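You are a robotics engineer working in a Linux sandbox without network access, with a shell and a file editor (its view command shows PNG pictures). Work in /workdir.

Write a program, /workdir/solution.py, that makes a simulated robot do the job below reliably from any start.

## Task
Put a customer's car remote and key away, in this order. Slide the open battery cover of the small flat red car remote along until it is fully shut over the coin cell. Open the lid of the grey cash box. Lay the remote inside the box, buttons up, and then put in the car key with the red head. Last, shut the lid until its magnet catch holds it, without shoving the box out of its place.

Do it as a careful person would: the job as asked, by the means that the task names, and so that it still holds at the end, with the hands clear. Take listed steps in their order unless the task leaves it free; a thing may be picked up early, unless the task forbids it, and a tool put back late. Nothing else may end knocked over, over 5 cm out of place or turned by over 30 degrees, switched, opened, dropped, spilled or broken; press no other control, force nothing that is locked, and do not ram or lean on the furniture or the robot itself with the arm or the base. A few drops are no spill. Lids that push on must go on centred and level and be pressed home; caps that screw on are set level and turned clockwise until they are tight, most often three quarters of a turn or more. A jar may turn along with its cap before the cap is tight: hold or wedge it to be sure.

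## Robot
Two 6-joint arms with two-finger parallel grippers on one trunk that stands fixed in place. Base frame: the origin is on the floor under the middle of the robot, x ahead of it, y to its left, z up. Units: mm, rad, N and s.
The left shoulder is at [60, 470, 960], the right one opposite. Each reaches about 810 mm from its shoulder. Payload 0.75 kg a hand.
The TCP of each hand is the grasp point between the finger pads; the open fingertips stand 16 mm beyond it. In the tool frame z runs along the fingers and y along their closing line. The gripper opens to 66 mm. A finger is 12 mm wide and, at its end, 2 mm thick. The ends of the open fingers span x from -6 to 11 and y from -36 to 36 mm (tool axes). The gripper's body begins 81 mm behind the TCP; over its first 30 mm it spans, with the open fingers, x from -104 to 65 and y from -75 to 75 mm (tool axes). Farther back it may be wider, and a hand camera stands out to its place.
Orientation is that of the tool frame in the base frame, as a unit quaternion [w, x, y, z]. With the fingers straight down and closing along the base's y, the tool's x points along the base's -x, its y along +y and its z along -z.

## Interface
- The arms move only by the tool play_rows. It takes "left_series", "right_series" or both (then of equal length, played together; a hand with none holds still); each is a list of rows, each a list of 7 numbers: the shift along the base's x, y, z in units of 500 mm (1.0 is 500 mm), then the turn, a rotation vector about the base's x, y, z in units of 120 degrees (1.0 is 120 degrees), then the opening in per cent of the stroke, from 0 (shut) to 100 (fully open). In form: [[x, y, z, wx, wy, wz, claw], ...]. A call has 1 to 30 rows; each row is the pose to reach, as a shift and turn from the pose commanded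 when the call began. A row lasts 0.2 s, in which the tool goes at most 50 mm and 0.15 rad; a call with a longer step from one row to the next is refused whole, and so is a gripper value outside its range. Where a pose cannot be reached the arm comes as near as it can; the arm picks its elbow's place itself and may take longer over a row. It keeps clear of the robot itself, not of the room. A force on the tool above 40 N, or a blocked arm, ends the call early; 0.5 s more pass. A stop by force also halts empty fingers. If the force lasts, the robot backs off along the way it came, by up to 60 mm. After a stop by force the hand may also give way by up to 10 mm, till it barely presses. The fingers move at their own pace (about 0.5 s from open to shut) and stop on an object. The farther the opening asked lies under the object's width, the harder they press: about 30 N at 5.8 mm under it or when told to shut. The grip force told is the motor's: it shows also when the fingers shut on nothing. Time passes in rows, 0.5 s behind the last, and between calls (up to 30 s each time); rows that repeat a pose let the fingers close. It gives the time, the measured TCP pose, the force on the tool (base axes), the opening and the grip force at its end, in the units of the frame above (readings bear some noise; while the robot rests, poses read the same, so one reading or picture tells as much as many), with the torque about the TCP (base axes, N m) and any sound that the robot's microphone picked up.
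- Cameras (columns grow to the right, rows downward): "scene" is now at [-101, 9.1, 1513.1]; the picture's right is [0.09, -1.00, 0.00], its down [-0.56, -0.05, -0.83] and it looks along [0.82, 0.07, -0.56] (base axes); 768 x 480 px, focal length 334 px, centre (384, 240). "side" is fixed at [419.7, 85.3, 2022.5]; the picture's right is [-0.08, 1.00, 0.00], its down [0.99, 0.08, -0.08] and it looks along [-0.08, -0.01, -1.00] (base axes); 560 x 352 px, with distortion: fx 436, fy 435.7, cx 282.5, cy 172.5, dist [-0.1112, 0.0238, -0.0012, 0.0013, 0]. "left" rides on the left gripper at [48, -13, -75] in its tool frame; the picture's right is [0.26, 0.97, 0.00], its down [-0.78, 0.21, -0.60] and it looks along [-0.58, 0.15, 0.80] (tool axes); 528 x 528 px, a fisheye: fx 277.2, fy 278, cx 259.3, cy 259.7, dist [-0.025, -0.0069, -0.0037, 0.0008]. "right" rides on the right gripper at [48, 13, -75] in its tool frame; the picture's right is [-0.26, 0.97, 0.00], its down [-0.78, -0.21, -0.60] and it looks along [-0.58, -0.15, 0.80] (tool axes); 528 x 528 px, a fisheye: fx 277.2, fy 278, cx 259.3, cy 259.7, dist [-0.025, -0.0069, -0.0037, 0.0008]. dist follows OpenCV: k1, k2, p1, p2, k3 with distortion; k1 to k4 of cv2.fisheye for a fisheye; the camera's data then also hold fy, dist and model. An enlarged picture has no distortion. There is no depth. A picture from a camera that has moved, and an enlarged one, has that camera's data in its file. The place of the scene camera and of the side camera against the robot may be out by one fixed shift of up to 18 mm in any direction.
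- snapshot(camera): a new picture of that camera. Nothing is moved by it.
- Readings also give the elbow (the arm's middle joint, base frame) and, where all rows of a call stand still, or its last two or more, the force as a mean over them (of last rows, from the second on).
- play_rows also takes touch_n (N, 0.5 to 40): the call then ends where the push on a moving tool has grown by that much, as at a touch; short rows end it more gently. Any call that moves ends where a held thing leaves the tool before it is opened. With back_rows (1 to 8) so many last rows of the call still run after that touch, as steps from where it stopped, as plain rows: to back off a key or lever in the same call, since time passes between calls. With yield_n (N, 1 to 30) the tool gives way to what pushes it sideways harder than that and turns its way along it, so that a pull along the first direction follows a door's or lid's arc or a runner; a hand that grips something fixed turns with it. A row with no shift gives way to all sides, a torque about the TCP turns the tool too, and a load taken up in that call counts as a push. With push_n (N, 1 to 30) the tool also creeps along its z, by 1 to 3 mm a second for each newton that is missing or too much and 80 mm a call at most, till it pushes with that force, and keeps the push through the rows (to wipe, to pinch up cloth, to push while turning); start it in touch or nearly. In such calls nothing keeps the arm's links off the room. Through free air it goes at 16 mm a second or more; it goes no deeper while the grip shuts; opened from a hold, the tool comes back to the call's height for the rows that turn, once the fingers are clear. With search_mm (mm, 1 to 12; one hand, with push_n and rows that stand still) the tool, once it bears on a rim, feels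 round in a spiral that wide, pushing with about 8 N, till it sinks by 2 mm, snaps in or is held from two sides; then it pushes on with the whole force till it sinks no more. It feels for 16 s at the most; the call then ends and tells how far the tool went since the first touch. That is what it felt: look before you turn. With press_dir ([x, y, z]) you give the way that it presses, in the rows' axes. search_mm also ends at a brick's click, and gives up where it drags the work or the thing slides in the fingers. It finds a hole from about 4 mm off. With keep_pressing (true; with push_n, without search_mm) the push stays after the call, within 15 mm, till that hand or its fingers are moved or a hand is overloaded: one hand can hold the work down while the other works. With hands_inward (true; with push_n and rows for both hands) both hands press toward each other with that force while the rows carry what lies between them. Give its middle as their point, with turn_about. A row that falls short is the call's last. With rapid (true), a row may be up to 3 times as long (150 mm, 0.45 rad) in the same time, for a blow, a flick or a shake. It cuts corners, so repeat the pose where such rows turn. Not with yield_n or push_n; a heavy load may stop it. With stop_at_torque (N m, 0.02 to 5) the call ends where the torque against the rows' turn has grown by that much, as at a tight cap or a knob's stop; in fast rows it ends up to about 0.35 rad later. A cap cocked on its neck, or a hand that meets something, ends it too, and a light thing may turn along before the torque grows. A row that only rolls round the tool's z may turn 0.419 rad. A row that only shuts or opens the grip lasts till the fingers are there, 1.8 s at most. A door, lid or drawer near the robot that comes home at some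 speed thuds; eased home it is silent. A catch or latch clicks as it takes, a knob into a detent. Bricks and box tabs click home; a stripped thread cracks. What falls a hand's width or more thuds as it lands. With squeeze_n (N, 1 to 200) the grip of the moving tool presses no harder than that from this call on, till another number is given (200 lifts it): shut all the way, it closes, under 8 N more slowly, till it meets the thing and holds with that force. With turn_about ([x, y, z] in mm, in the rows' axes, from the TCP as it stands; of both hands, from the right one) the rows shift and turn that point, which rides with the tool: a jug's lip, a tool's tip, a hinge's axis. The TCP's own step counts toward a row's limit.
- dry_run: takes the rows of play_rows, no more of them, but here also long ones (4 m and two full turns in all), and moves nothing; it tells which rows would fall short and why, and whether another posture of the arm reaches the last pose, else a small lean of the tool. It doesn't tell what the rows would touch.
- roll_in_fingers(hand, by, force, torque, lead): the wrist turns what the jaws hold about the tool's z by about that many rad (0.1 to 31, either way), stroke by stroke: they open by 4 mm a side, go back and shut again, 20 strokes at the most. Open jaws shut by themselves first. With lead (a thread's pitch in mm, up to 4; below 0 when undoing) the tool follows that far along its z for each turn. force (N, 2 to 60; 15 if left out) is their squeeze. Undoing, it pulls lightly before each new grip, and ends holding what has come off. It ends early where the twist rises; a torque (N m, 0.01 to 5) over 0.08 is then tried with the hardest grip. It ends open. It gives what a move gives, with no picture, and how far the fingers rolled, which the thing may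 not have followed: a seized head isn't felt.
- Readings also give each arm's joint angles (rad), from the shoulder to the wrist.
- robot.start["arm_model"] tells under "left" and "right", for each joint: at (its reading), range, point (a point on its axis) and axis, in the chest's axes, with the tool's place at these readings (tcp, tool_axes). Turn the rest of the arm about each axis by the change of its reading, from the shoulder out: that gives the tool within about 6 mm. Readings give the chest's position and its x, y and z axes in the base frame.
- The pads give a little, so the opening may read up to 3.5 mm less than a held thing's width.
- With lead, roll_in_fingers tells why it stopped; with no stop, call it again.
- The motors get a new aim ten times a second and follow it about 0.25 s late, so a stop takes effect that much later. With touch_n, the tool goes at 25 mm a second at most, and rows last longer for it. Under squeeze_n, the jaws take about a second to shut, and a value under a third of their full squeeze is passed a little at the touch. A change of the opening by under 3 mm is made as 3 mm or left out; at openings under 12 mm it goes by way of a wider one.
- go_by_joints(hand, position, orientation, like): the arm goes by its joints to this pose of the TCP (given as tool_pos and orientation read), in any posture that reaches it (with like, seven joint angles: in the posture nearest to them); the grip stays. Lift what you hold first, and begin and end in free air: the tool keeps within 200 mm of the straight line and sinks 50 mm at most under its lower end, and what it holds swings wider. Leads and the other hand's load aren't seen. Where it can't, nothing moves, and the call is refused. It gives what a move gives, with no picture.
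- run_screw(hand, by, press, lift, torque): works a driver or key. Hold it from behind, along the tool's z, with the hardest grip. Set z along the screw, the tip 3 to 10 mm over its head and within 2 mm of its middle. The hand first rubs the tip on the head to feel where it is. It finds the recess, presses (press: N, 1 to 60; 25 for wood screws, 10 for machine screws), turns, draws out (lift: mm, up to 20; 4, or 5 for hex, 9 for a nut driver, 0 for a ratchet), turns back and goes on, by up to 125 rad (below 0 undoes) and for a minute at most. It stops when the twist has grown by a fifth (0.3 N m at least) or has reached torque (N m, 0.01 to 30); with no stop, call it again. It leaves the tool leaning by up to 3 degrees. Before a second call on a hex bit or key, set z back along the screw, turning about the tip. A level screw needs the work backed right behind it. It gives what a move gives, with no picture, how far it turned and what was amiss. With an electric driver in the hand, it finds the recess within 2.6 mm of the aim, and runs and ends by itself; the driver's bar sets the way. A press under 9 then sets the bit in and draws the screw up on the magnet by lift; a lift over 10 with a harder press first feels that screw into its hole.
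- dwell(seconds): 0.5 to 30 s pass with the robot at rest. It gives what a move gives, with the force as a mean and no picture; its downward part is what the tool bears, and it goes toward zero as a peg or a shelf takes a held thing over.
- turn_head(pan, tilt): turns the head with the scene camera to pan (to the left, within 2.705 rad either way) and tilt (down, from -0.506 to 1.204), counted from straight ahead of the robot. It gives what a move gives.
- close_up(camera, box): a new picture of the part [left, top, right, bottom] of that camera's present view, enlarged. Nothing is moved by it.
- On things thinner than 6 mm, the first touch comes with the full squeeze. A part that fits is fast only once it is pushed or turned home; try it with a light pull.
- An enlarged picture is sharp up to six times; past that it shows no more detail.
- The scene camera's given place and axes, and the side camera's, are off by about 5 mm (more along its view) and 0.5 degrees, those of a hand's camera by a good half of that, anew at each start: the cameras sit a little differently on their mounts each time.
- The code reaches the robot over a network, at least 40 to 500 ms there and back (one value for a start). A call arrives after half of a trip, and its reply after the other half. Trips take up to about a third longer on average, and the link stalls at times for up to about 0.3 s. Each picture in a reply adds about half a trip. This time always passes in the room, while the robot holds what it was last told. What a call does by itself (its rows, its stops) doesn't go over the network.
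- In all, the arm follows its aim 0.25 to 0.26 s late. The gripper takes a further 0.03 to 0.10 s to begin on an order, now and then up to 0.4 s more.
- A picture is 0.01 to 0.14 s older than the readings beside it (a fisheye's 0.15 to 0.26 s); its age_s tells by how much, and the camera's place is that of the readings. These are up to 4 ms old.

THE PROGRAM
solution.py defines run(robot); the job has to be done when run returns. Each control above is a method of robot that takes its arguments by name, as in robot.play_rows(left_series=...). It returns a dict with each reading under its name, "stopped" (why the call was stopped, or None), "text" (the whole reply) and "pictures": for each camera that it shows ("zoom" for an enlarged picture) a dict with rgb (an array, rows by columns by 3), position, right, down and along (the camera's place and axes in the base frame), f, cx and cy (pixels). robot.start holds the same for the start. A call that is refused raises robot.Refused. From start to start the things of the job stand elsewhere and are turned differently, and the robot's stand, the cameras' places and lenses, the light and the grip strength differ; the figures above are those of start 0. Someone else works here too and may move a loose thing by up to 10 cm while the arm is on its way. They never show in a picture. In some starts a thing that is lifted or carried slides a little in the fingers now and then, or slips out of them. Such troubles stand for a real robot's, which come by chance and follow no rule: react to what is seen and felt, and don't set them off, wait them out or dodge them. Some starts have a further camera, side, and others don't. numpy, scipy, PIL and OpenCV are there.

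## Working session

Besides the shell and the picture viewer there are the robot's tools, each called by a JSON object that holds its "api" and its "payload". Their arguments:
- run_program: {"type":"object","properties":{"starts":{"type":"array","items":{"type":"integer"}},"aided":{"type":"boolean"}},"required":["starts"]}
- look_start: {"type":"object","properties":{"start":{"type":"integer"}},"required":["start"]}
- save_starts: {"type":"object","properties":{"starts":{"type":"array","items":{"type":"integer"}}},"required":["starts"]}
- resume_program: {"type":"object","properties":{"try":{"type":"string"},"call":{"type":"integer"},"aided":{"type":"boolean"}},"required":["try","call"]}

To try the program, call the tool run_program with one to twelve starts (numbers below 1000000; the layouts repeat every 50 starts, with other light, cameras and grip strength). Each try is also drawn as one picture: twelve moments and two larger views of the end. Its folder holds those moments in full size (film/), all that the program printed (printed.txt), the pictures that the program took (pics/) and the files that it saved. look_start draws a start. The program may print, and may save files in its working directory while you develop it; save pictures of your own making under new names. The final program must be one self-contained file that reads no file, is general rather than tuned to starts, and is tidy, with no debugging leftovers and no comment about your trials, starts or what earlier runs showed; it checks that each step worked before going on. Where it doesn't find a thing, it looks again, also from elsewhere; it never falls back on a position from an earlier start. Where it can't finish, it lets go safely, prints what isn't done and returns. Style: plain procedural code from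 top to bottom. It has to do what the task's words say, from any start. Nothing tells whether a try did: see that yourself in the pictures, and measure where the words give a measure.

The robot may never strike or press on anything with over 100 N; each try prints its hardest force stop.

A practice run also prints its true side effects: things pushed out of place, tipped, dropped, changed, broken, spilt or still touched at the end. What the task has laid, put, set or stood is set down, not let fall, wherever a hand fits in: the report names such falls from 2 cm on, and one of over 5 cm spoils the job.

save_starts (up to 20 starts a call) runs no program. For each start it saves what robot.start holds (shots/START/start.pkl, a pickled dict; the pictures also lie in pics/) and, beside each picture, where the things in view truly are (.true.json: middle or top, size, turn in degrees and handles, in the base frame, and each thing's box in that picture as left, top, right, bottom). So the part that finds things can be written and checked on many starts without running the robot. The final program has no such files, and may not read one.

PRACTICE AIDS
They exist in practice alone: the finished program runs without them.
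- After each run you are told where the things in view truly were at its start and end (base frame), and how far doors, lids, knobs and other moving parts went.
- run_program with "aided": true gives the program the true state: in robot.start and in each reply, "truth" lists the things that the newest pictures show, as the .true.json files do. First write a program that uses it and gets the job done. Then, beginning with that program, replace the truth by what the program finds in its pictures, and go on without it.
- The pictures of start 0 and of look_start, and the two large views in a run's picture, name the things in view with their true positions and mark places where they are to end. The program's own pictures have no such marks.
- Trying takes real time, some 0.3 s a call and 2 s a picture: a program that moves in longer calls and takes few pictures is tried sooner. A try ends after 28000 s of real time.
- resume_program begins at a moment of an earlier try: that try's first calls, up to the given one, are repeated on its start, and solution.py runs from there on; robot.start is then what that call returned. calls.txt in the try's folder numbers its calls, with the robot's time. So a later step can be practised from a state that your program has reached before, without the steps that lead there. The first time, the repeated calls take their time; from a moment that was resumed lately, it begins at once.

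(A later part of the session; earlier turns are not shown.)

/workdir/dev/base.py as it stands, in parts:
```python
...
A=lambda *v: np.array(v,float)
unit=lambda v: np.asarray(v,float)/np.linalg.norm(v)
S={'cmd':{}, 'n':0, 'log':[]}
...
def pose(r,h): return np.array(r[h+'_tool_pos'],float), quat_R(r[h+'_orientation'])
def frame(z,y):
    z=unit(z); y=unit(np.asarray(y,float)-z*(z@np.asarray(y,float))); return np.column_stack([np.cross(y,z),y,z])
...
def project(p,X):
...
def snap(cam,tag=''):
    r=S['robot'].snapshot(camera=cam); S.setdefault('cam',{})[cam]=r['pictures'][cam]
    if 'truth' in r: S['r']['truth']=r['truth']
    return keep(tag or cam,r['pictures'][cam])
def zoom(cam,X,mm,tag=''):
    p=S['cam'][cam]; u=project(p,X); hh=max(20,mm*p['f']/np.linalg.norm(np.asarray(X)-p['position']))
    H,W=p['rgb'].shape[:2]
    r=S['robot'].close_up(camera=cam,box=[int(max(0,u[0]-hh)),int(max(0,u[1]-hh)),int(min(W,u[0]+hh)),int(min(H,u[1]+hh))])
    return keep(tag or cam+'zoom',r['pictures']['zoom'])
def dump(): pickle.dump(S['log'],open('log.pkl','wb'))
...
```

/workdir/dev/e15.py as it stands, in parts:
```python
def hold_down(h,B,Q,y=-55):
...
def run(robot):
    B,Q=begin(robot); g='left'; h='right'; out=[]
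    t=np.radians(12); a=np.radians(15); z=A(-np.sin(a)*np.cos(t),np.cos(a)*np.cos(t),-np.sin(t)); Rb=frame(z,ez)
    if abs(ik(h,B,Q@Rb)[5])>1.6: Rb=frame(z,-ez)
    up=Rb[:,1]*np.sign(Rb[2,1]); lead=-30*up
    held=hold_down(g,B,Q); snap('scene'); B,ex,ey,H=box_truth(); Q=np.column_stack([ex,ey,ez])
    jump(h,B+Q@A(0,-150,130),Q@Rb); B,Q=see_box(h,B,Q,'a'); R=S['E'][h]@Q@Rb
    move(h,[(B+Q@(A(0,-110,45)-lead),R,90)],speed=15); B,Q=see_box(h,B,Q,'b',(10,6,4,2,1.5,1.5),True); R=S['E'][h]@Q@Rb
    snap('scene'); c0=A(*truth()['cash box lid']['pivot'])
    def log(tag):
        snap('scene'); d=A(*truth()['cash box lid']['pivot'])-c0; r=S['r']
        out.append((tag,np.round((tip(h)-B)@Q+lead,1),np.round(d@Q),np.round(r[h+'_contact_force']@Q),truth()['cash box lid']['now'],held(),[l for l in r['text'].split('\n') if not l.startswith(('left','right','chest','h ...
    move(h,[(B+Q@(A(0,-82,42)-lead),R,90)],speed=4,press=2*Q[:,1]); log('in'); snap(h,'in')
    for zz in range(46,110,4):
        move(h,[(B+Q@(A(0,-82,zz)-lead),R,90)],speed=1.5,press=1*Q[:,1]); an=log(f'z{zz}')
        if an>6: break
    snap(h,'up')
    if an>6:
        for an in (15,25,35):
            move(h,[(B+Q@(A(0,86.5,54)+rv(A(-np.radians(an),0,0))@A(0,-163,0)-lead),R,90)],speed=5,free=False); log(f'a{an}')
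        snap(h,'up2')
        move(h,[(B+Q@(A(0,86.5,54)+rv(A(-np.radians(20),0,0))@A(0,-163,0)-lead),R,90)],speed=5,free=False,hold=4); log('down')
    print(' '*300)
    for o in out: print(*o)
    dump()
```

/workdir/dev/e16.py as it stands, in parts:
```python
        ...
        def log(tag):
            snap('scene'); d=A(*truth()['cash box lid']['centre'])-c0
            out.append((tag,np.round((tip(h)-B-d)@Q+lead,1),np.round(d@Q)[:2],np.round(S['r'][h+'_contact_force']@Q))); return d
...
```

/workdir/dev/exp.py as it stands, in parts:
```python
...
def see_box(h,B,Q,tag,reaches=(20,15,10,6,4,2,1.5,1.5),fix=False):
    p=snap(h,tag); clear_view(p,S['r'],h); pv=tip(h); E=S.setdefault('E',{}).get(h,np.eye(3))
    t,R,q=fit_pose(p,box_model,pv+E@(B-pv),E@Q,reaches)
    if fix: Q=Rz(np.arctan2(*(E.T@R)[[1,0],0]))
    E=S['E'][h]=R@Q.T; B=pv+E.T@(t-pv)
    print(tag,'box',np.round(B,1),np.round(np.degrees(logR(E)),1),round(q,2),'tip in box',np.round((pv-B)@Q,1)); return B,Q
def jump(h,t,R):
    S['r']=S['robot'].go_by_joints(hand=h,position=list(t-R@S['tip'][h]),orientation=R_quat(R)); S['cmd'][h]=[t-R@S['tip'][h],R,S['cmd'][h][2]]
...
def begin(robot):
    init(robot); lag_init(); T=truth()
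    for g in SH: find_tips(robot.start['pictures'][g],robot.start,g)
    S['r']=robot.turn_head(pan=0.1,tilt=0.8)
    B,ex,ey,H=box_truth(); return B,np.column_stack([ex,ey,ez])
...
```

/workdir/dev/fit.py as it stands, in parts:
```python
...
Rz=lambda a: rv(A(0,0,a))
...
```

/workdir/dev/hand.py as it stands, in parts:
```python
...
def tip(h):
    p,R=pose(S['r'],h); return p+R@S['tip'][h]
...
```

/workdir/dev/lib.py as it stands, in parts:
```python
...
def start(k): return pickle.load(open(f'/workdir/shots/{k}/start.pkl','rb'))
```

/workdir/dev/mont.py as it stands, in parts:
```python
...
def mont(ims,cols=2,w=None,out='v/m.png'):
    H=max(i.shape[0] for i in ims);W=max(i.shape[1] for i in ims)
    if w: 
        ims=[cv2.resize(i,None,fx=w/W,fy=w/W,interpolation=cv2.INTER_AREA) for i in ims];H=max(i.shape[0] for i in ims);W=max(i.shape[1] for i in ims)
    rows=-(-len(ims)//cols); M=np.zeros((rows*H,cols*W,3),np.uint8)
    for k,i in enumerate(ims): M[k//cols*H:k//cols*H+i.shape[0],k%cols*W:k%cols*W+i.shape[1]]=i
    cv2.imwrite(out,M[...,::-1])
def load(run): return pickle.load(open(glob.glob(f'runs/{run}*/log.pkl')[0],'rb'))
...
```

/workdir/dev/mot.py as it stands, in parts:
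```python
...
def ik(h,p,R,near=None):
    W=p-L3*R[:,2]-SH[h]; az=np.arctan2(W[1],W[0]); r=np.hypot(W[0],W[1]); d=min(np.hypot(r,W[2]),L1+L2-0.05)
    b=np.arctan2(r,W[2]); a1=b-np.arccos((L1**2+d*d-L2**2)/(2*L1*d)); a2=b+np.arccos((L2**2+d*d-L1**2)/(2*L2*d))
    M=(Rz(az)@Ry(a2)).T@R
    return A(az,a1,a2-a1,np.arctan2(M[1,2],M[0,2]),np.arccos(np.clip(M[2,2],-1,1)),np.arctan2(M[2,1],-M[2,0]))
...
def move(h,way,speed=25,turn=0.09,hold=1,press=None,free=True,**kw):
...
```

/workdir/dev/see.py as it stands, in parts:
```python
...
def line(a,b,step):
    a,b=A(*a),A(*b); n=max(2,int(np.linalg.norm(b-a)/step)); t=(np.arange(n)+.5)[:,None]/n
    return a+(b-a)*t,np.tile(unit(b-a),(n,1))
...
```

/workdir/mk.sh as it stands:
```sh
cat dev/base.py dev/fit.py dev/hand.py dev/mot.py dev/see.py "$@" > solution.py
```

{"api": "run_program", "payload": {"starts": [6], "aided": true}}

```text
start 6: the program ran to its end; ended at 56 s after 63 calls; force stops 0; side effects: none; picture: runs/023_start6/film.png
truly, at the start (base frame, mm): red car remote battery cover middle [445.0, -147.0, 894.0], slid to 24.0 (shut 0.0, open 24.0); cash box lid middle [518.0, 80.0, 956.0], turned to -0.0 degrees (shut 0.0, open 105.0); red car remote middle [446.0, -147.0, 886.0], turned -84.0 degrees; car key middle [399.0, 161.0, 883.0], turned 99.0 degrees; blister pack middle [451.0, 429.0, 884.0], turned -88.0 degrees; blister pack middle [450.0, 519.0, 884.0], turned -87.0 degrees; blister pack middle [451.0, 609.0, 884.0], turned -91.0 degrees; access card middle [497.0, -372.0, 883.0], turned -91.0 degrees; battery pack middle [520.0, -620.0, 906.0], turned -82.0 degrees; card tray middle [530.0, -320.0, 886.0], turned -90.0 degrees; access card middle [563.0,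 -372.0, 883.0], turned -89.0 degrees; access card middle [497.0, -268.0, 883.0], turned -91.0 degrees; battery pack middle [510.0, -730.0, 906.0], turned -95.0 degrees; red car remote unlock button middle [423.0, -159.0, 896.0], slid to -0.0 (shut 0.0, open 2.0); access card middle [563.0, -268.0, 883.0], turned -90.0 degrees; red car remote lock button middle [421.0, -140.0, 896.0], slid to -0.0 (shut 0.0, open 2.0)
truly, at the end (base frame, mm): red car remote battery cover middle [445.0, -147.0, 894.0], slid to 24.0 (shut 0.0, open 24.0); cash box lid middle [518.0, 59.0, 956.0], turned to -0.0 degrees (shut 0.0, open 105.0); red car remote middle [446.0, -147.0, 886.0], turned -84.0 degrees; cash box top [520.0, 59.0, 884.0], turned -86.0 degrees; car key middle [399.0, 161.0, 883.0], turned 99.0 degrees; cash box middle [520.0, 59.0, 907.0], turned -86.0 degrees; blister pack middle [451.0, 429.0, 884.0], turned -88.0 degrees; label printer print button middle [735.0, 64.0, 933.0], slid to -0.0 (shut 0.0, open 2.0); blister pack middle [450.0, 519.0, 884.0], turned -87.0 degrees; label printer middle [750.0, 100.0, 922.0], turned -90.0 degrees; access card middle [497.0, -372.0, 883.0], turned -91.0 degrees; battery pack middle [520.0, -620.0, 906.0], turned -82.0 degrees; label printer lid middle [820.0, 100.0, 970.0], turned to -0.0 degrees (shut 0.0, open 100.0); red car remote lock button middle [421.0, -140.0, 896.0], slid to -0.0 (shut 0.0, open 2.0); card tray middle [530.0, -320.0, 886.0], turned -90.0 degrees; access card middle [563.0, -372.0, 883.0], turned -89.0 degrees
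truly, parts that move: red car remote battery cover slides from 0 (shut) to 24 (open) mm: 24 at the start, 24 to 24 on the way, 24 at the end; cash box lid turns from 0 (shut) to 105 (open) degrees: -0 at the start, -0 to -0 on the way, -0 at the end; red car remote unlock button slides from 0 (shut) to 2 (open) mm: -0 at the start, -0 to -0 on the way, -0 at the end; red car remote lock button slides from 0 (shut) to 2 (open) mm: -0 at the start, -0 to -0 on the way, -0 at the end; label printer print button slides from 0 (shut) to 2 (open) mm: -0 at the start, -0 to -0 on the way, -0 at the end; heat sealer arm turns from 0 (shut) to 28 (open) degrees: -0 at the start, -0 to -0 on the way, -0 at the end; label printer lid turns from 0 (shut) to 100 (open) degrees: -0 at the start, -0 to -0 on the way, -0 at the end; electronics bench cards drawer slides from 0 (shut) to 330 (open) mm: 0 at the start, 0 to 0 on the way, 0 at the end
tips left [ 1.44  1.11 21.42] 0.9523809523809523
tips right [-0.43  1.55 15.05] 0.9642857142857143
y [-0.36  0.49  1.26 -0.48  1.24 -0.24]
a box [523.5  71.4 872.5] [-0.3  2.4  2.8] 0.73 tip in box [-172.7  -56.9  131.2]
b box [520.9  81.  878. ] [0.4 2.5 2.7] 0.66 tip in box [-134.  -47.   56.]
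-x [-0.4   0.51  1.21 -0.37  1.29  1.25]
a box [520.8  74.2 877.2] [0.8 1.7 2. ] 0.86 tip in box [-163.7  -52.4  122. ]
b box [521.3  75.4 876.8] [0.3 2.5 2.7] 0.87 tip in box [-139.4  -49.8   70.1]
+x [-0.48  0.56  1.1  -0.19  1.39 -2.04]
a box [517.5  72.6 872.5] [-0.4  0.7  3.7] 0.85 tip in box [-157.4  -49.3  131.9]
b box [517.8  71.2 871.5] [-1.2  0.5  3.1] 0.9 tip in box [-140.6  -50.6   71.7]
                                                                                                                                                                                                                                                                                                                                                                                                                                                                                                                    
y [-120.1  -48.3   67.1] [0. 0.] [-1.  4. -6.]
f0 [-121.3  -48.7   60.6] [2. 0.] [-3.  2.  6.]
f0 [-123.3  -49.    51.8] [4. 0.] [-1.  2.  6.]
f4 [-123.1  -49.6   49.3] [4. 0.] [-6. -9.  4.]
f8 [-125.   -51.8   46.7] [4. 0.] [3. 6. 2.]
f14 [-125.8  -52.2   41.2] [4. 0.] [ -4. -11.   1.]
-x [-120.   -47.5   70.5] [ 2. -0.] [-10. -13.  -2.]
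f0 [-121.8  -49.5   59.5] [ 4. -0.] [-3.  2.  6.]
f0 [-122.3  -49.7   51.4] [ 7. -0.] [-3. -0.  7.]
f4 [-124.4  -51.6   48.7] [ 7. -0.] [3. 6. 1.]
f8 [-124.3  -51.8   45.1] [ 7. -0.] [ -7. -16.  -3.]
f14 [-127.8  -56.4   34.3] [ 7. -0.] [2. 6. 4.]
+x [-122.   -47.1   70.2] [ 6. -0.] [-7. -8.  1.]
f0 [-123.8  -49.3   58.9] [ 9. -0.] [-2.  2.  6.]
f0 [-124.8  -48.7   54.4] [11. -0.] [-4. -2.  9.]
f4 [-124.9  -49.1   54.4] [11. -0.] [ 3.  9. 17.]
f8 [-124.9  -49.2   54.4] [11. -0.] [ 1.  5. 19.]
f14 [-125.   -49.    54.4] [11. -0.] [-5. -5. 23.]
f20 [-125.1  -49.5   54.4] [11. -0.] [-1. -0. 33.]
```

```bash
cd /workdir; python3 - <<'E'
s=open('dev/e15.py').read()
i=s.index('def run')
new='''def hold_down(h,B,Q,y=-50,force=14):
    t=np.radians(78); z=A(np.cos(t),0,-np.sin(t)); Rb=frame(z,A(0,1,0)); c=20
    if Rb[0,0]<0: Rb=frame(z,A(0,-1,0))
    lead=5*Rb[:,0]
    jump(h,B+Q@A(-160,y,130),Q@Rb); B,Q=see_box(h,B,Q,'a'); R=S['E'][h]@Q@Rb
    move(h,[(B+Q@(A(-135,y,68)-lead),R,c)],speed=15); B,Q=see_box(h,B,Q,'b',(10,6,4,2,1.5,1.5)); R=S['E'][h]@Q@Rb
    move(h,[(B+Q@(A(-123,y,63)-lead),R,c)],speed=3,press=1*Q[:,0])
    move(h,[(B+Q@(A(-121,y,46)-lead),R,c)],speed=2,press=2*Q[:,0])
    print('held',np.round((tip(h)-B)@Q+lead,1),np.round(S['r'][h+'_contact_force']@Q))
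    move(h,[(None,R,c)],speed=1,press=2*Q[:,0]-force*ez,hold=2)
    print('held',np.round((tip(h)-B)@Q+lead,1),np.round(S['r'][h+'_contact_force']@Q))
    return lambda: np.round((tip(h)-B)@Q+lead,1)
'''
open('dev/e15.py','w').write(new+s[i:].replace("range(46,110,4)","range(50,112,5)").replace("speed=1.5,press=1*Q[:,1]","speed=3,press=1*Q[:,1]"))
E
sh mk.sh dev/exp.py dev/e15.py
```

```text
(no output)
```

{"api": "run_program", "payload": {"starts": [6], "aided": true}}

```text
start 6: the program ran to its end; ended at 61 s after 51 calls; force stops 0; side effects: none; picture: runs/024_start6/film.png
truly, at the start (base frame, mm): red car remote battery cover middle [445.0, -147.0, 894.0], slid to 24.0 (shut 0.0, open 24.0); cash box lid middle [518.0, 80.0, 956.0], turned to -0.0 degrees (shut 0.0, open 105.0); red car remote middle [446.0, -147.0, 886.0], turned -84.0 degrees; car key middle [399.0, 161.0, 883.0], turned 99.0 degrees; blister pack middle [451.0, 429.0, 884.0], turned -88.0 degrees; blister pack middle [450.0, 519.0, 884.0], turned -87.0 degrees; blister pack middle [451.0, 609.0, 884.0], turned -91.0 degrees; access card middle [497.0, -372.0, 883.0], turned -91.0 degrees; battery pack middle [520.0, -620.0, 906.0], turned -82.0 degrees; card tray middle [530.0, -320.0, 886.0], turned -90.0 degrees; access card middle [563.0, -372.0, 883.0], turned -89.0 degrees; access card middle [497.0, -268.0, 883.0], turned -91.0 degrees; battery pack middle [510.0, -730.0, 906.0], turned -95.0 degrees; red car remote unlock button middle [423.0, -159.0, 896.0], slid to -0.0 (shut 0.0, open 2.0); access card middle [563.0, -268.0, 883.0], turned -90.0 degrees; red car remote lock button middle [421.0, -140.0, 896.0], slid to -0.0 (shut 0.0,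 open 2.0)
truly, at the end (base frame, mm): red car remote battery cover middle [445.0, -147.0, 894.0], slid to 24.0 (shut 0.0, open 24.0); cash box lid middle [536.0, 75.0, 956.0], turned to -0.0 degrees (shut 0.0, open 105.0); red car remote middle [446.0, -147.0, 886.0], turned -84.0 degrees; cash box top [538.0, 76.0, 884.0], turned -85.0 degrees; car key middle [399.0, 161.0, 883.0], turned 99.0 degrees; cash box middle [538.0, 76.0, 907.0], turned -85.0 degrees; blister pack middle [451.0, 429.0, 884.0], turned -88.0 degrees; red car remote lock button middle [421.0, -140.0, 896.0], slid to -0.0 (shut 0.0, open 2.0); coin cell middle [468.0, -145.0, 890.0], turned -84.0 degrees; red car remote unlock button middle [423.0, -159.0, 896.0], slid to -0.0 (shut 0.0, open 2.0); label printer print button middle [735.0, 64.0, 933.0], slid to -0.0 (shut 0.0, open 2.0); blister pack middle [450.0, 519.0, 884.0], turned -87.0 degrees; electronics bench cards drawer middle [426.0, -100.0, 758.0], slid to 0.0 (shut 0.0, open 330.0); label printer middle [750.0, 100.0, 922.0], turned -90.0 degrees; access card middle [497.0, -268.0, 883.0], turned -91.0 degrees; label printer lid middle [820.0, 100.0, 970.0], turned to -0.0 degrees (shut 0.0, open 100.0)
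truly, parts that move: red car remote battery cover slides from 0 (shut) to 24 (open) mm: 24 at the start, 24 to 24 on the way, 24 at the end; cash box lid turns from 0 (shut) to 105 (open) degrees: -0 at the start, -0 to 19.5 on the way, -0 at the end; red car remote unlock button slides from 0 (shut) to 2 (open) mm: -0 at the start, -0 to -0 on the way, -0 at the end; red car remote lock button slides from 0 (shut) to 2 (open) mm: -0 at the start, -0 to -0 on the way, -0 at the end; label printer print button slides from 0 (shut) to 2 (open) mm: -0 at the start, -0 to -0 on the way, -0 at the end; heat sealer arm turns from 0 (shut) to 28 (open) degrees: -0 at the start, -0 to -0 on the way, -0 at the end; label printer lid turns from 0 (shut) to 100 (open) degrees: -0 at the start, -0 to -0 on the way, -0 at the end; electronics bench cards drawer slides from 0 (shut) to 330 (open) mm: 0 at the start, 0 to 0 on the way, 0 at the end
tips left [ 1.44  1.11 21.42] 0.9523809523809523
tips right [-0.43  1.55 15.05] 0.9642857142857143
a box [515.   82.  869.1] [-0.6 -0.6  3.7] 0.87 tip in box [-161.6  -48.5  134.8]
b box [513.1  84.1 864.8] [ 0.9 -1.2  2.8] 0.9 tip in box [-135.8  -47.6   66.8]
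held [-119.6  -45.1   60.8] [-3.  5. 21.]
held [-120.2  -45.7   61.2] [-11. -15.  17.]
a box [517.6  78.5 879. ] [ 0.5 -0.7 -0.3] 0.97 tip in box [   6.3 -145.7  121.5]
b box [519.1  72.3 879.8] [ 0.9 -3.9 -0.4] 0.77 tip in box [  -9.6 -105.2   66.3]
                                                                                                                                                                                                                                                                                                            
in [  2.3 -80.2  40.7] [0. 0. 0.] [ 19. -12.   6.] -0.0 [-120.1  -45.3   61.2] []
z50 [  1.6 -81.4  40. ] [0. 0. 0.] [ 1.  0. -7.] -0.0 [-120.1  -45.3   61.2] []
z55 [  2.3 -80.4  42.8] [0. 0. 0.] [-3. -0. -8.] -0.0 [-120.   -45.2   61.2] []
z60 [  1.9 -81.8  47.4] [0. 0. 0.] [ -3.   1. -10.] -0.0 [-119.8  -44.9   61.2] []
z65 [  2.1 -81.2  50.4] [0. 0. 0.] [ -4.   0. -10.] -0.0 [-119.8  -44.9   61.2] []
z70 [  1.7 -81.2  53.9] [0. 0. 0.] [ -5.   3. -11.] 0.0 [-119.8  -44.9   61.2] []
z75 [  2.2 -80.9  54.2] [0. 0. 0.] [-14.   4. -12.] 0.1 [-119.8  -44.8   61.2] []
z80 [  2.4 -80.9  55.5] [0. 0. 0.] [ -3.   2. -14.] 0.1 [-119.7  -44.8   61.2] []
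z85 [  2.9 -80.7  55.5] [0. 0. 0.] [ -2.   1. -16.] 0.1 [-119.7  -44.8   61.2] []
z90 [  3.2 -80.4  56.3] [-0.  1.  0.] [-18.   5. -17.] 0.2 [-119.7  -44.7   61.2] []
z95 [  3.5 -80.3  56.2] [-0.  1.  0.] [ -5.   1. -19.] 0.4 [-119.5  -44.6   61.2] []
z100 [  3.6 -80.6  56.4] [-0.  1.  0.] [-17.   5. -19.] 0.2 [-119.6  -44.5   61.1] []
z105 [  2.  -79.2  75.3] [-0.  1.  0.] [ -9.   5. -12.] 9.1 [-119.3  -44.3   61.2] []
a15 [  0.4 -74.7  92.7] [-1.  2.  0.] [ 9. -7. -5.] 12.6 [-119.5  -43.8   61.1] []
a25 [ -2.1 -66.3 104.7] [-4.  7.  0.] [  6.  -7. -10.] 16.9 [-120.1  -42.5   61.1] []
a35 [ -0.1 -52.4 117.2] [-9. 17.  3.] [ 24. -15. -15.] 19.5 [-123.6  -44.    45.8] []
down [  1.  -67.5 100.5] [-7. 16.  0.] [-19.   9.  -3.] -0.0 [-121.   -48.5   38.6] []
```

```bash
cd /workdir; cat dev/mont.py dev/lib.py; python3 - <<'E'
import pickle,cv2,numpy as np
L=pickle.load(open('runs/024_start6/log.pkl','rb'))
print([t for t,p,r in L])
ims=[p['rgb'] for t,p,r in L if t in('a','b','in','up','up2')]
sc=[p['rgb'] for t,p,r in L if t=='scene']
ims=ims+[cv2.resize(sc[-3][60:324,250:514],(528,528),interpolation=cv2.INTER_CUBIC)]
m=np.vstack([np.hstack(ims[:4]),np.hstack(ims[4:8])])
cv2.imwrite('v/m.png',cv2.resize(m,None,fx=.85,fy=.85,interpolation=cv2.INTER_AREA)[...,::-1])
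s=pickle.load(open('shots/6/start.pkl','rb'))
for j in s['arm_model']['left']['joints'] if 'joints' in s['arm_model']['left'] else s['arm_model']['left']: print(j)
E
```

```text
import sys,pickle,numpy as np,cv2,glob
def mont(ims,cols=2,w=None,out='v/m.png'):
    H=max(i.shape[0] for i in ims);W=max(i.shape[1] for i in ims)
    if w: 
        ims=[cv2.resize(i,None,fx=w/W,fy=w/W,interpolation=cv2.INTER_AREA) for i in ims];H=max(i.shape[0] for i in ims);W=max(i.shape[1] for i in ims)
    rows=-(-len(ims)//cols); M=np.zeros((rows*H,cols*W,3),np.uint8)
    for k,i in enumerate(ims): M[k//cols*H:k//cols*H+i.shape[0],k%cols*W:k%cols*W+i.shape[1]]=i
    cv2.imwrite(out,M[...,::-1])
def load(run): return pickle.load(open(glob.glob(f'runs/{run}*/log.pkl')[0],'rb'))
if __name__=='__main__':
    L=load(sys.argv[1]); tags=sys.argv[2].split(','); cols=int(sys.argv[3]); w=int(sys.argv[4]) if len(sys.argv)>4 else None
    ims=[]
    for t,p,r in L:
        if any(t==g or (g.endswith('*') and t.startswith(g[:-1])) for g in tags):
            i=np.ascontiguousarray(p['rgb']).copy(); cv2.putText(i,t,(5,20),0,0.7,(255,255,0),2); ims.append(i)
    mont(ims,cols,w)
import sys,glob,pickle; sys.path.insert(0,'/workdir/dev')
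for f in ('base','fit','hand','mot','see'): exec(open(f'/workdir/dev/{f}.py').read())
from mont import mont,load
def start(k): return pickle.load(open(f'/workdir/shots/{k}/start.pkl','rb'))
['a', 'b', 'scene', 'a', 'b', 'scene', 'scene', 'in', 'scene', 'scene', 'scene', 'scene', 'scene', 'scene', 'scene', 'scene', 'scene', 'scene', 'scene', 'scene', 'up', 'scene', 'scene', 'scene', 'up2', 'scene']
at
range
point
axis
slides
tcp
tool_axes
```

View /workdir/v/m.png

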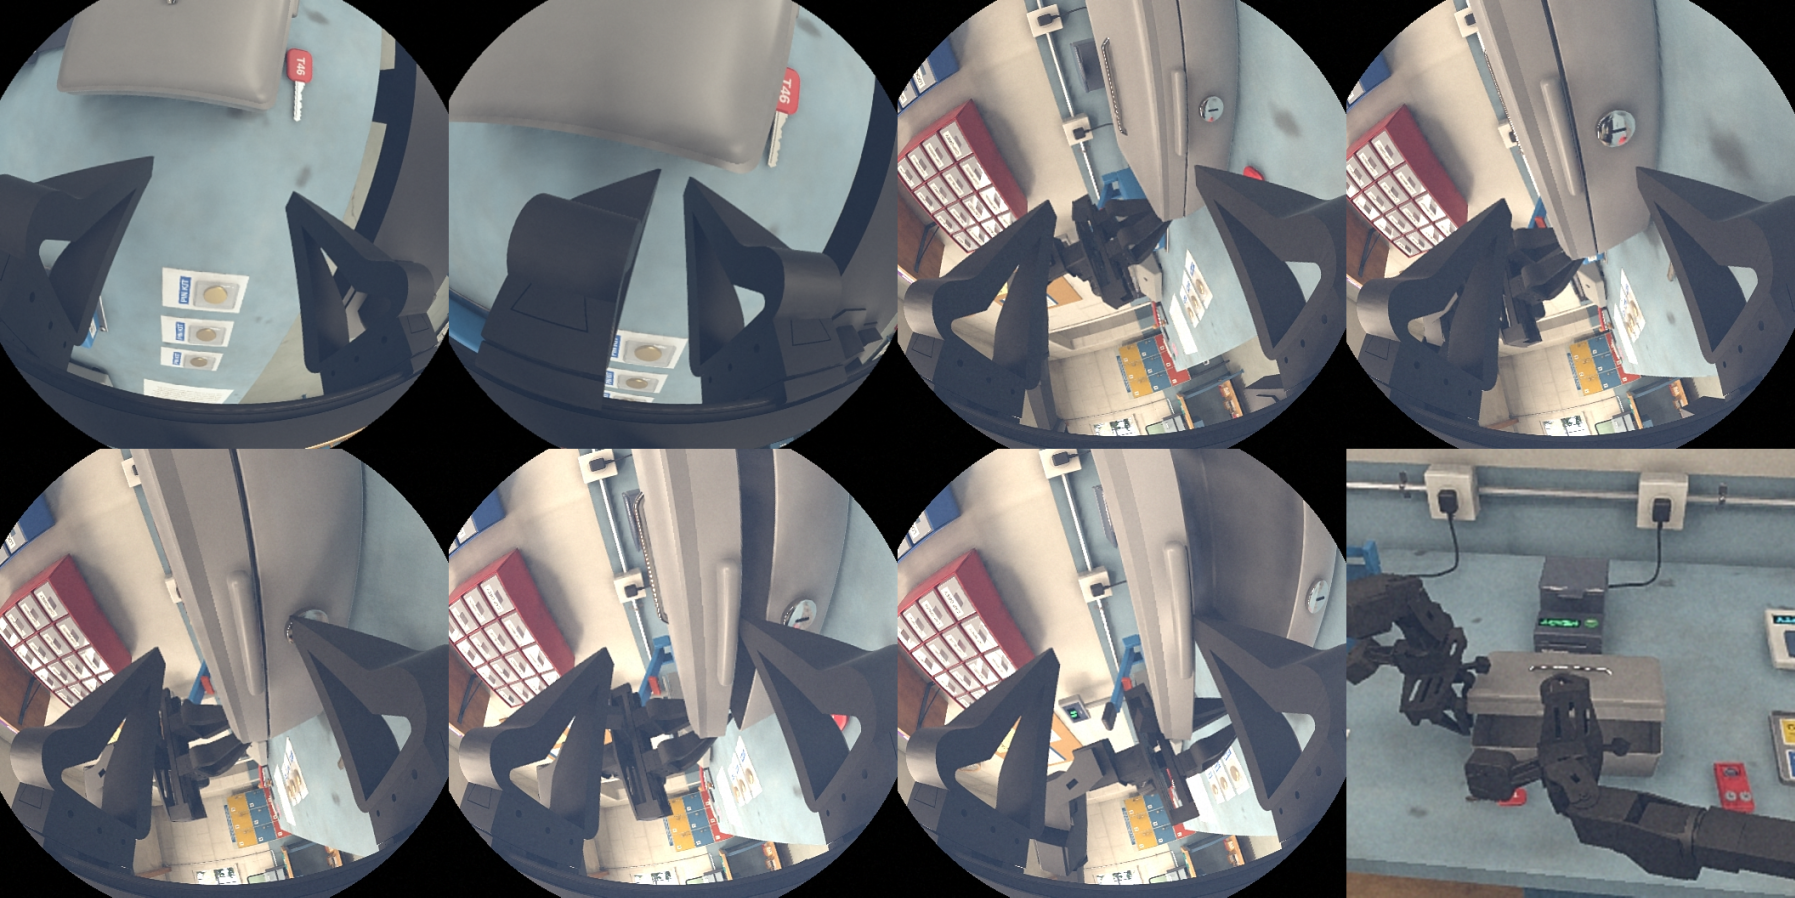

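```bash
cd /workdir; python3 - <<'E'
import pickle,numpy as np
s=pickle.load(open('shots/6/start.pkl','rb'))
m=s['arm_model']['left']
for k in ('range','point','axis','at'): print(k,np.round(m[k],3).tolist())
E
cat > dev/e17.py <<'E'
def run(robot):
    B,Q=begin(robot); h='left'; S['r']=robot.turn_head(pan=0.35,tilt=0.6); p=snap('scene'); eye=p['position']
    C=A(400,200,1180); v=unit(C-eye); z=unit(np.cross(v,ez))
    for tag,R in (('y',frame(z,v)),('x',frame(z,np.cross(v,z))),('z',frame(v,A(0,1,0)))):
        if abs(ik(h,C,R)[5])>2: R=R@Rz(np.pi)
        jump(h,C+100*R[:,2],R); snap('scene'); zoom('scene',C,190,tag); print(S['r'][h+'_joint angles'],ik(h,*pose(S['r'],h)))
    S['r']=robot.turn_head(pan=0,tilt=1.2); snap('scene','down'); S['r']=robot.turn_head(pan=1.3,tilt=0.9); snap('scene','arm')
    dump()
E
sh mk.sh dev/exp.py dev/e17.py
```

```text
range [[-3.054, 3.054], [-1.815, 1.222], [0.0, 0.0], [0.035, 3.107], [-3.054, 3.054], [-1.833, 2.199], [-3.054, 3.054]]
point [[60.0, 470.0, -48.0], [60.0, 470.0, 0.0], [60.0, 470.0, 0.0], [17.3, 469.9, 302.9], [207.0, 470.2, 366.2], [301.9, 470.4, 397.8], [301.1, 470.4, 293.1]]
axis [[0.0, 0.0, -1.0], [-0.002, 1.0, 0.0], [0.0, 0.0, 0.0], [-0.002, 1.0, 0.0], [-0.949, -0.002, -0.317], [-0.002, 1.0, -0.0], [0.008, 0.0, 1.0]]
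at [-0.002, -0.336, 0.0, 1.585, 0.0, 1.9, -0.002]
```

{"api": "run_program", "payload": {"starts": [6], "aided": true}}

```text
start 6: the program ran to its end; ended at 14 s after 16 calls; force stops 0; side effects: none; picture: runs/025_start6/film.png
truly, at the start (base frame, mm): red car remote battery cover middle [445.0, -147.0, 894.0], slid to 24.0 (shut 0.0, open 24.0); cash box lid middle [518.0, 80.0, 956.0], turned to -0.0 degrees (shut 0.0, open 105.0); red car remote middle [446.0, -147.0, 886.0], turned -84.0 degrees; car key middle [399.0, 161.0, 883.0], turned 99.0 degrees; blister pack middle [451.0, 429.0, 884.0], turned -88.0 degrees; blister pack middle [450.0, 519.0, 884.0], turned -87.0 degrees; blister pack middle [451.0, 609.0, 884.0], turned -91.0 degrees; access card middle [497.0, -372.0, 883.0], turned -91.0 degrees; battery pack middle [520.0, -620.0, 906.0], turned -82.0 degrees; card tray middle [530.0, -320.0, 886.0], turned -90.0 degrees; access card middle [563.0, -372.0, 883.0], turned -89.0 degrees; access card middle [497.0, -268.0, 883.0], turned -91.0 degrees; battery pack middle [510.0, -730.0, 906.0], turned -95.0 degrees; red car remote unlock button middle [423.0, -159.0, 896.0], slid to -0.0 (shut 0.0, open 2.0); access card middle [563.0, -268.0, 883.0], turned -90.0 degrees; red car remote lock button middle [421.0, -140.0, 896.0], slid to -0.0 (shut 0.0, open 2.0)
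truly, at the end (base frame, mm): red car remote battery cover middle [445.0, -147.0, 894.0], slid to 24.0 (shut 0.0, open 24.0); cash box lid middle [518.0, 80.0, 956.0], turned to -0.0 degrees (shut 0.0, open 105.0); red car remote middle [446.0, -147.0, 886.0], turned -84.0 degrees; car key middle [399.0, 161.0, 883.0], turned 99.0 degrees; cash box middle [520.0, 80.0, 906.0], turned -90.0 degrees; blister pack middle [451.0, 429.0, 884.0], turned -88.0 degrees; access card middle [497.0, -372.0, 883.0], turned -91.0 degrees; battery pack middle [520.0, -620.0, 906.0], turned -82.0 degrees; label printer print button middle [735.0, 64.0, 933.0], slid to -0.0 (shut 0.0, open 2.0); blister pack middle [450.0, 519.0, 884.0], turned -87.0 degrees; card tray middle [530.0, -320.0, 886.0], turned -90.0 degrees; access card middle [563.0, -372.0, 883.0], turned -89.0 degrees; access card middle [497.0, -268.0, 883.0], turned -91.0 degrees; label printer middle [750.0, 100.0, 922.0], turned -90.0 degrees; label printer lid middle [820.0, 100.0, 970.0], turned to -0.0 degrees (shut 0.0, open 100.0); heat sealer arm middle [752.0, 500.0, 1028.0], turned to -0.0 degrees (shut 0.0, open 28.0)
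truly, parts that move: red car remote battery cover slides from 0 (shut) to 24 (open) mm: 24 at the start, 24 to 24 on the way, 24 at the end; cash box lid turns from 0 (shut) to 105 (open) degrees: -0 at the start, -0 to -0 on the way, -0 at the end; red car remote unlock button slides from 0 (shut) to 2 (open) mm: -0 at the start, -0 to -0 on the way, -0 at the end; red car remote lock button slides from 0 (shut) to 2 (open) mm: -0 at the start, -0 to -0 on the way, -0 at the end; label printer print button slides from 0 (shut) to 2 (open) mm: -0 at the start, -0 to -0 on the way, -0 at the end; label printer lid turns from 0 (shut) to 100 (open) degrees: -0 at the start, -0 to -0 on the way, -0 at the end; heat sealer arm turns from 0 (shut) to 28 (open) degrees: -0 at the start, -0 to -0 on the way, -0 at the end
tips left [ 1.44  1.11 21.42] 0.9523809523809523
tips right [-0.43  1.55 15.05] 0.9642857142857143
[0.468, -0.026, 0.0, 1.868, 1.817, 0.829, -1.381] [-0.47  0.17  1.67 -1.82  0.83  1.38]
[0.469, -0.019, 0.0, 1.871, 1.824, 0.827, 0.183] [-0.47  0.18  1.68 -1.82  0.83 -0.19]
[0.89, 0.099, 0.0, 1.51, 2.161, -1.246, -1.92] [-0.89  0.3   1.31  0.98  1.25 -1.22]
```

```bash
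cd /workdir; cat > dev/t7.py <<'E'
exec(open('/workdir/dev/lib.py').read())
import sys
L=load('025'); off=A(1.44,1.11,21.42); ims=[]
BL=eval(open('dev/blocks.txt').read()) if len(sys.argv)>1 else []
for t,p,r in L:
    if t in 'xyz':
        o,R=pose(r,'left'); o=o+R@off; im=(255*(p['rgb']/255.)**.55).astype(np.uint8); sc=600/im.shape[0]; im=cv2.resize(im,None,fx=sc,fy=sc)
        P=lambda X: tuple(int(v) for v in project(p,o+R@A(*X))*sc)
        if not BL:
          for a in range(-100,101,50):
            for z in range(0,-251,-50):
                X={'y':(a,0,z),'x':(0,a,z),'z':(a,z+100,-100)}[t]; cv2.circle(im,P(X),2,(255,255,0),-1)
                if a in(-100,100) or z==0: cv2.putText(im,str(X),P(X),0,.33,(255,0,0),1)
        for lo,hi in BL:
            c=[(x,y,z) for x in (lo[0],hi[0]) for y in (lo[1],hi[1]) for z in (lo[2],hi[2])]
            for i in range(8):
                for k in (1,2,4):
                    if not i&k: cv2.line(im,P(c[i]),P(c[i|k]),(255,255,0),1)
        ims.append(im)
ims+=[cv2.resize((255*(p['rgb']/255.)**.7).astype(np.uint8),(600,375)) for t,p,r in L if t in('down','arm') and not BL]
mont(ims,3)
E
python3 dev/t7.py
```

```text
(no output)
```

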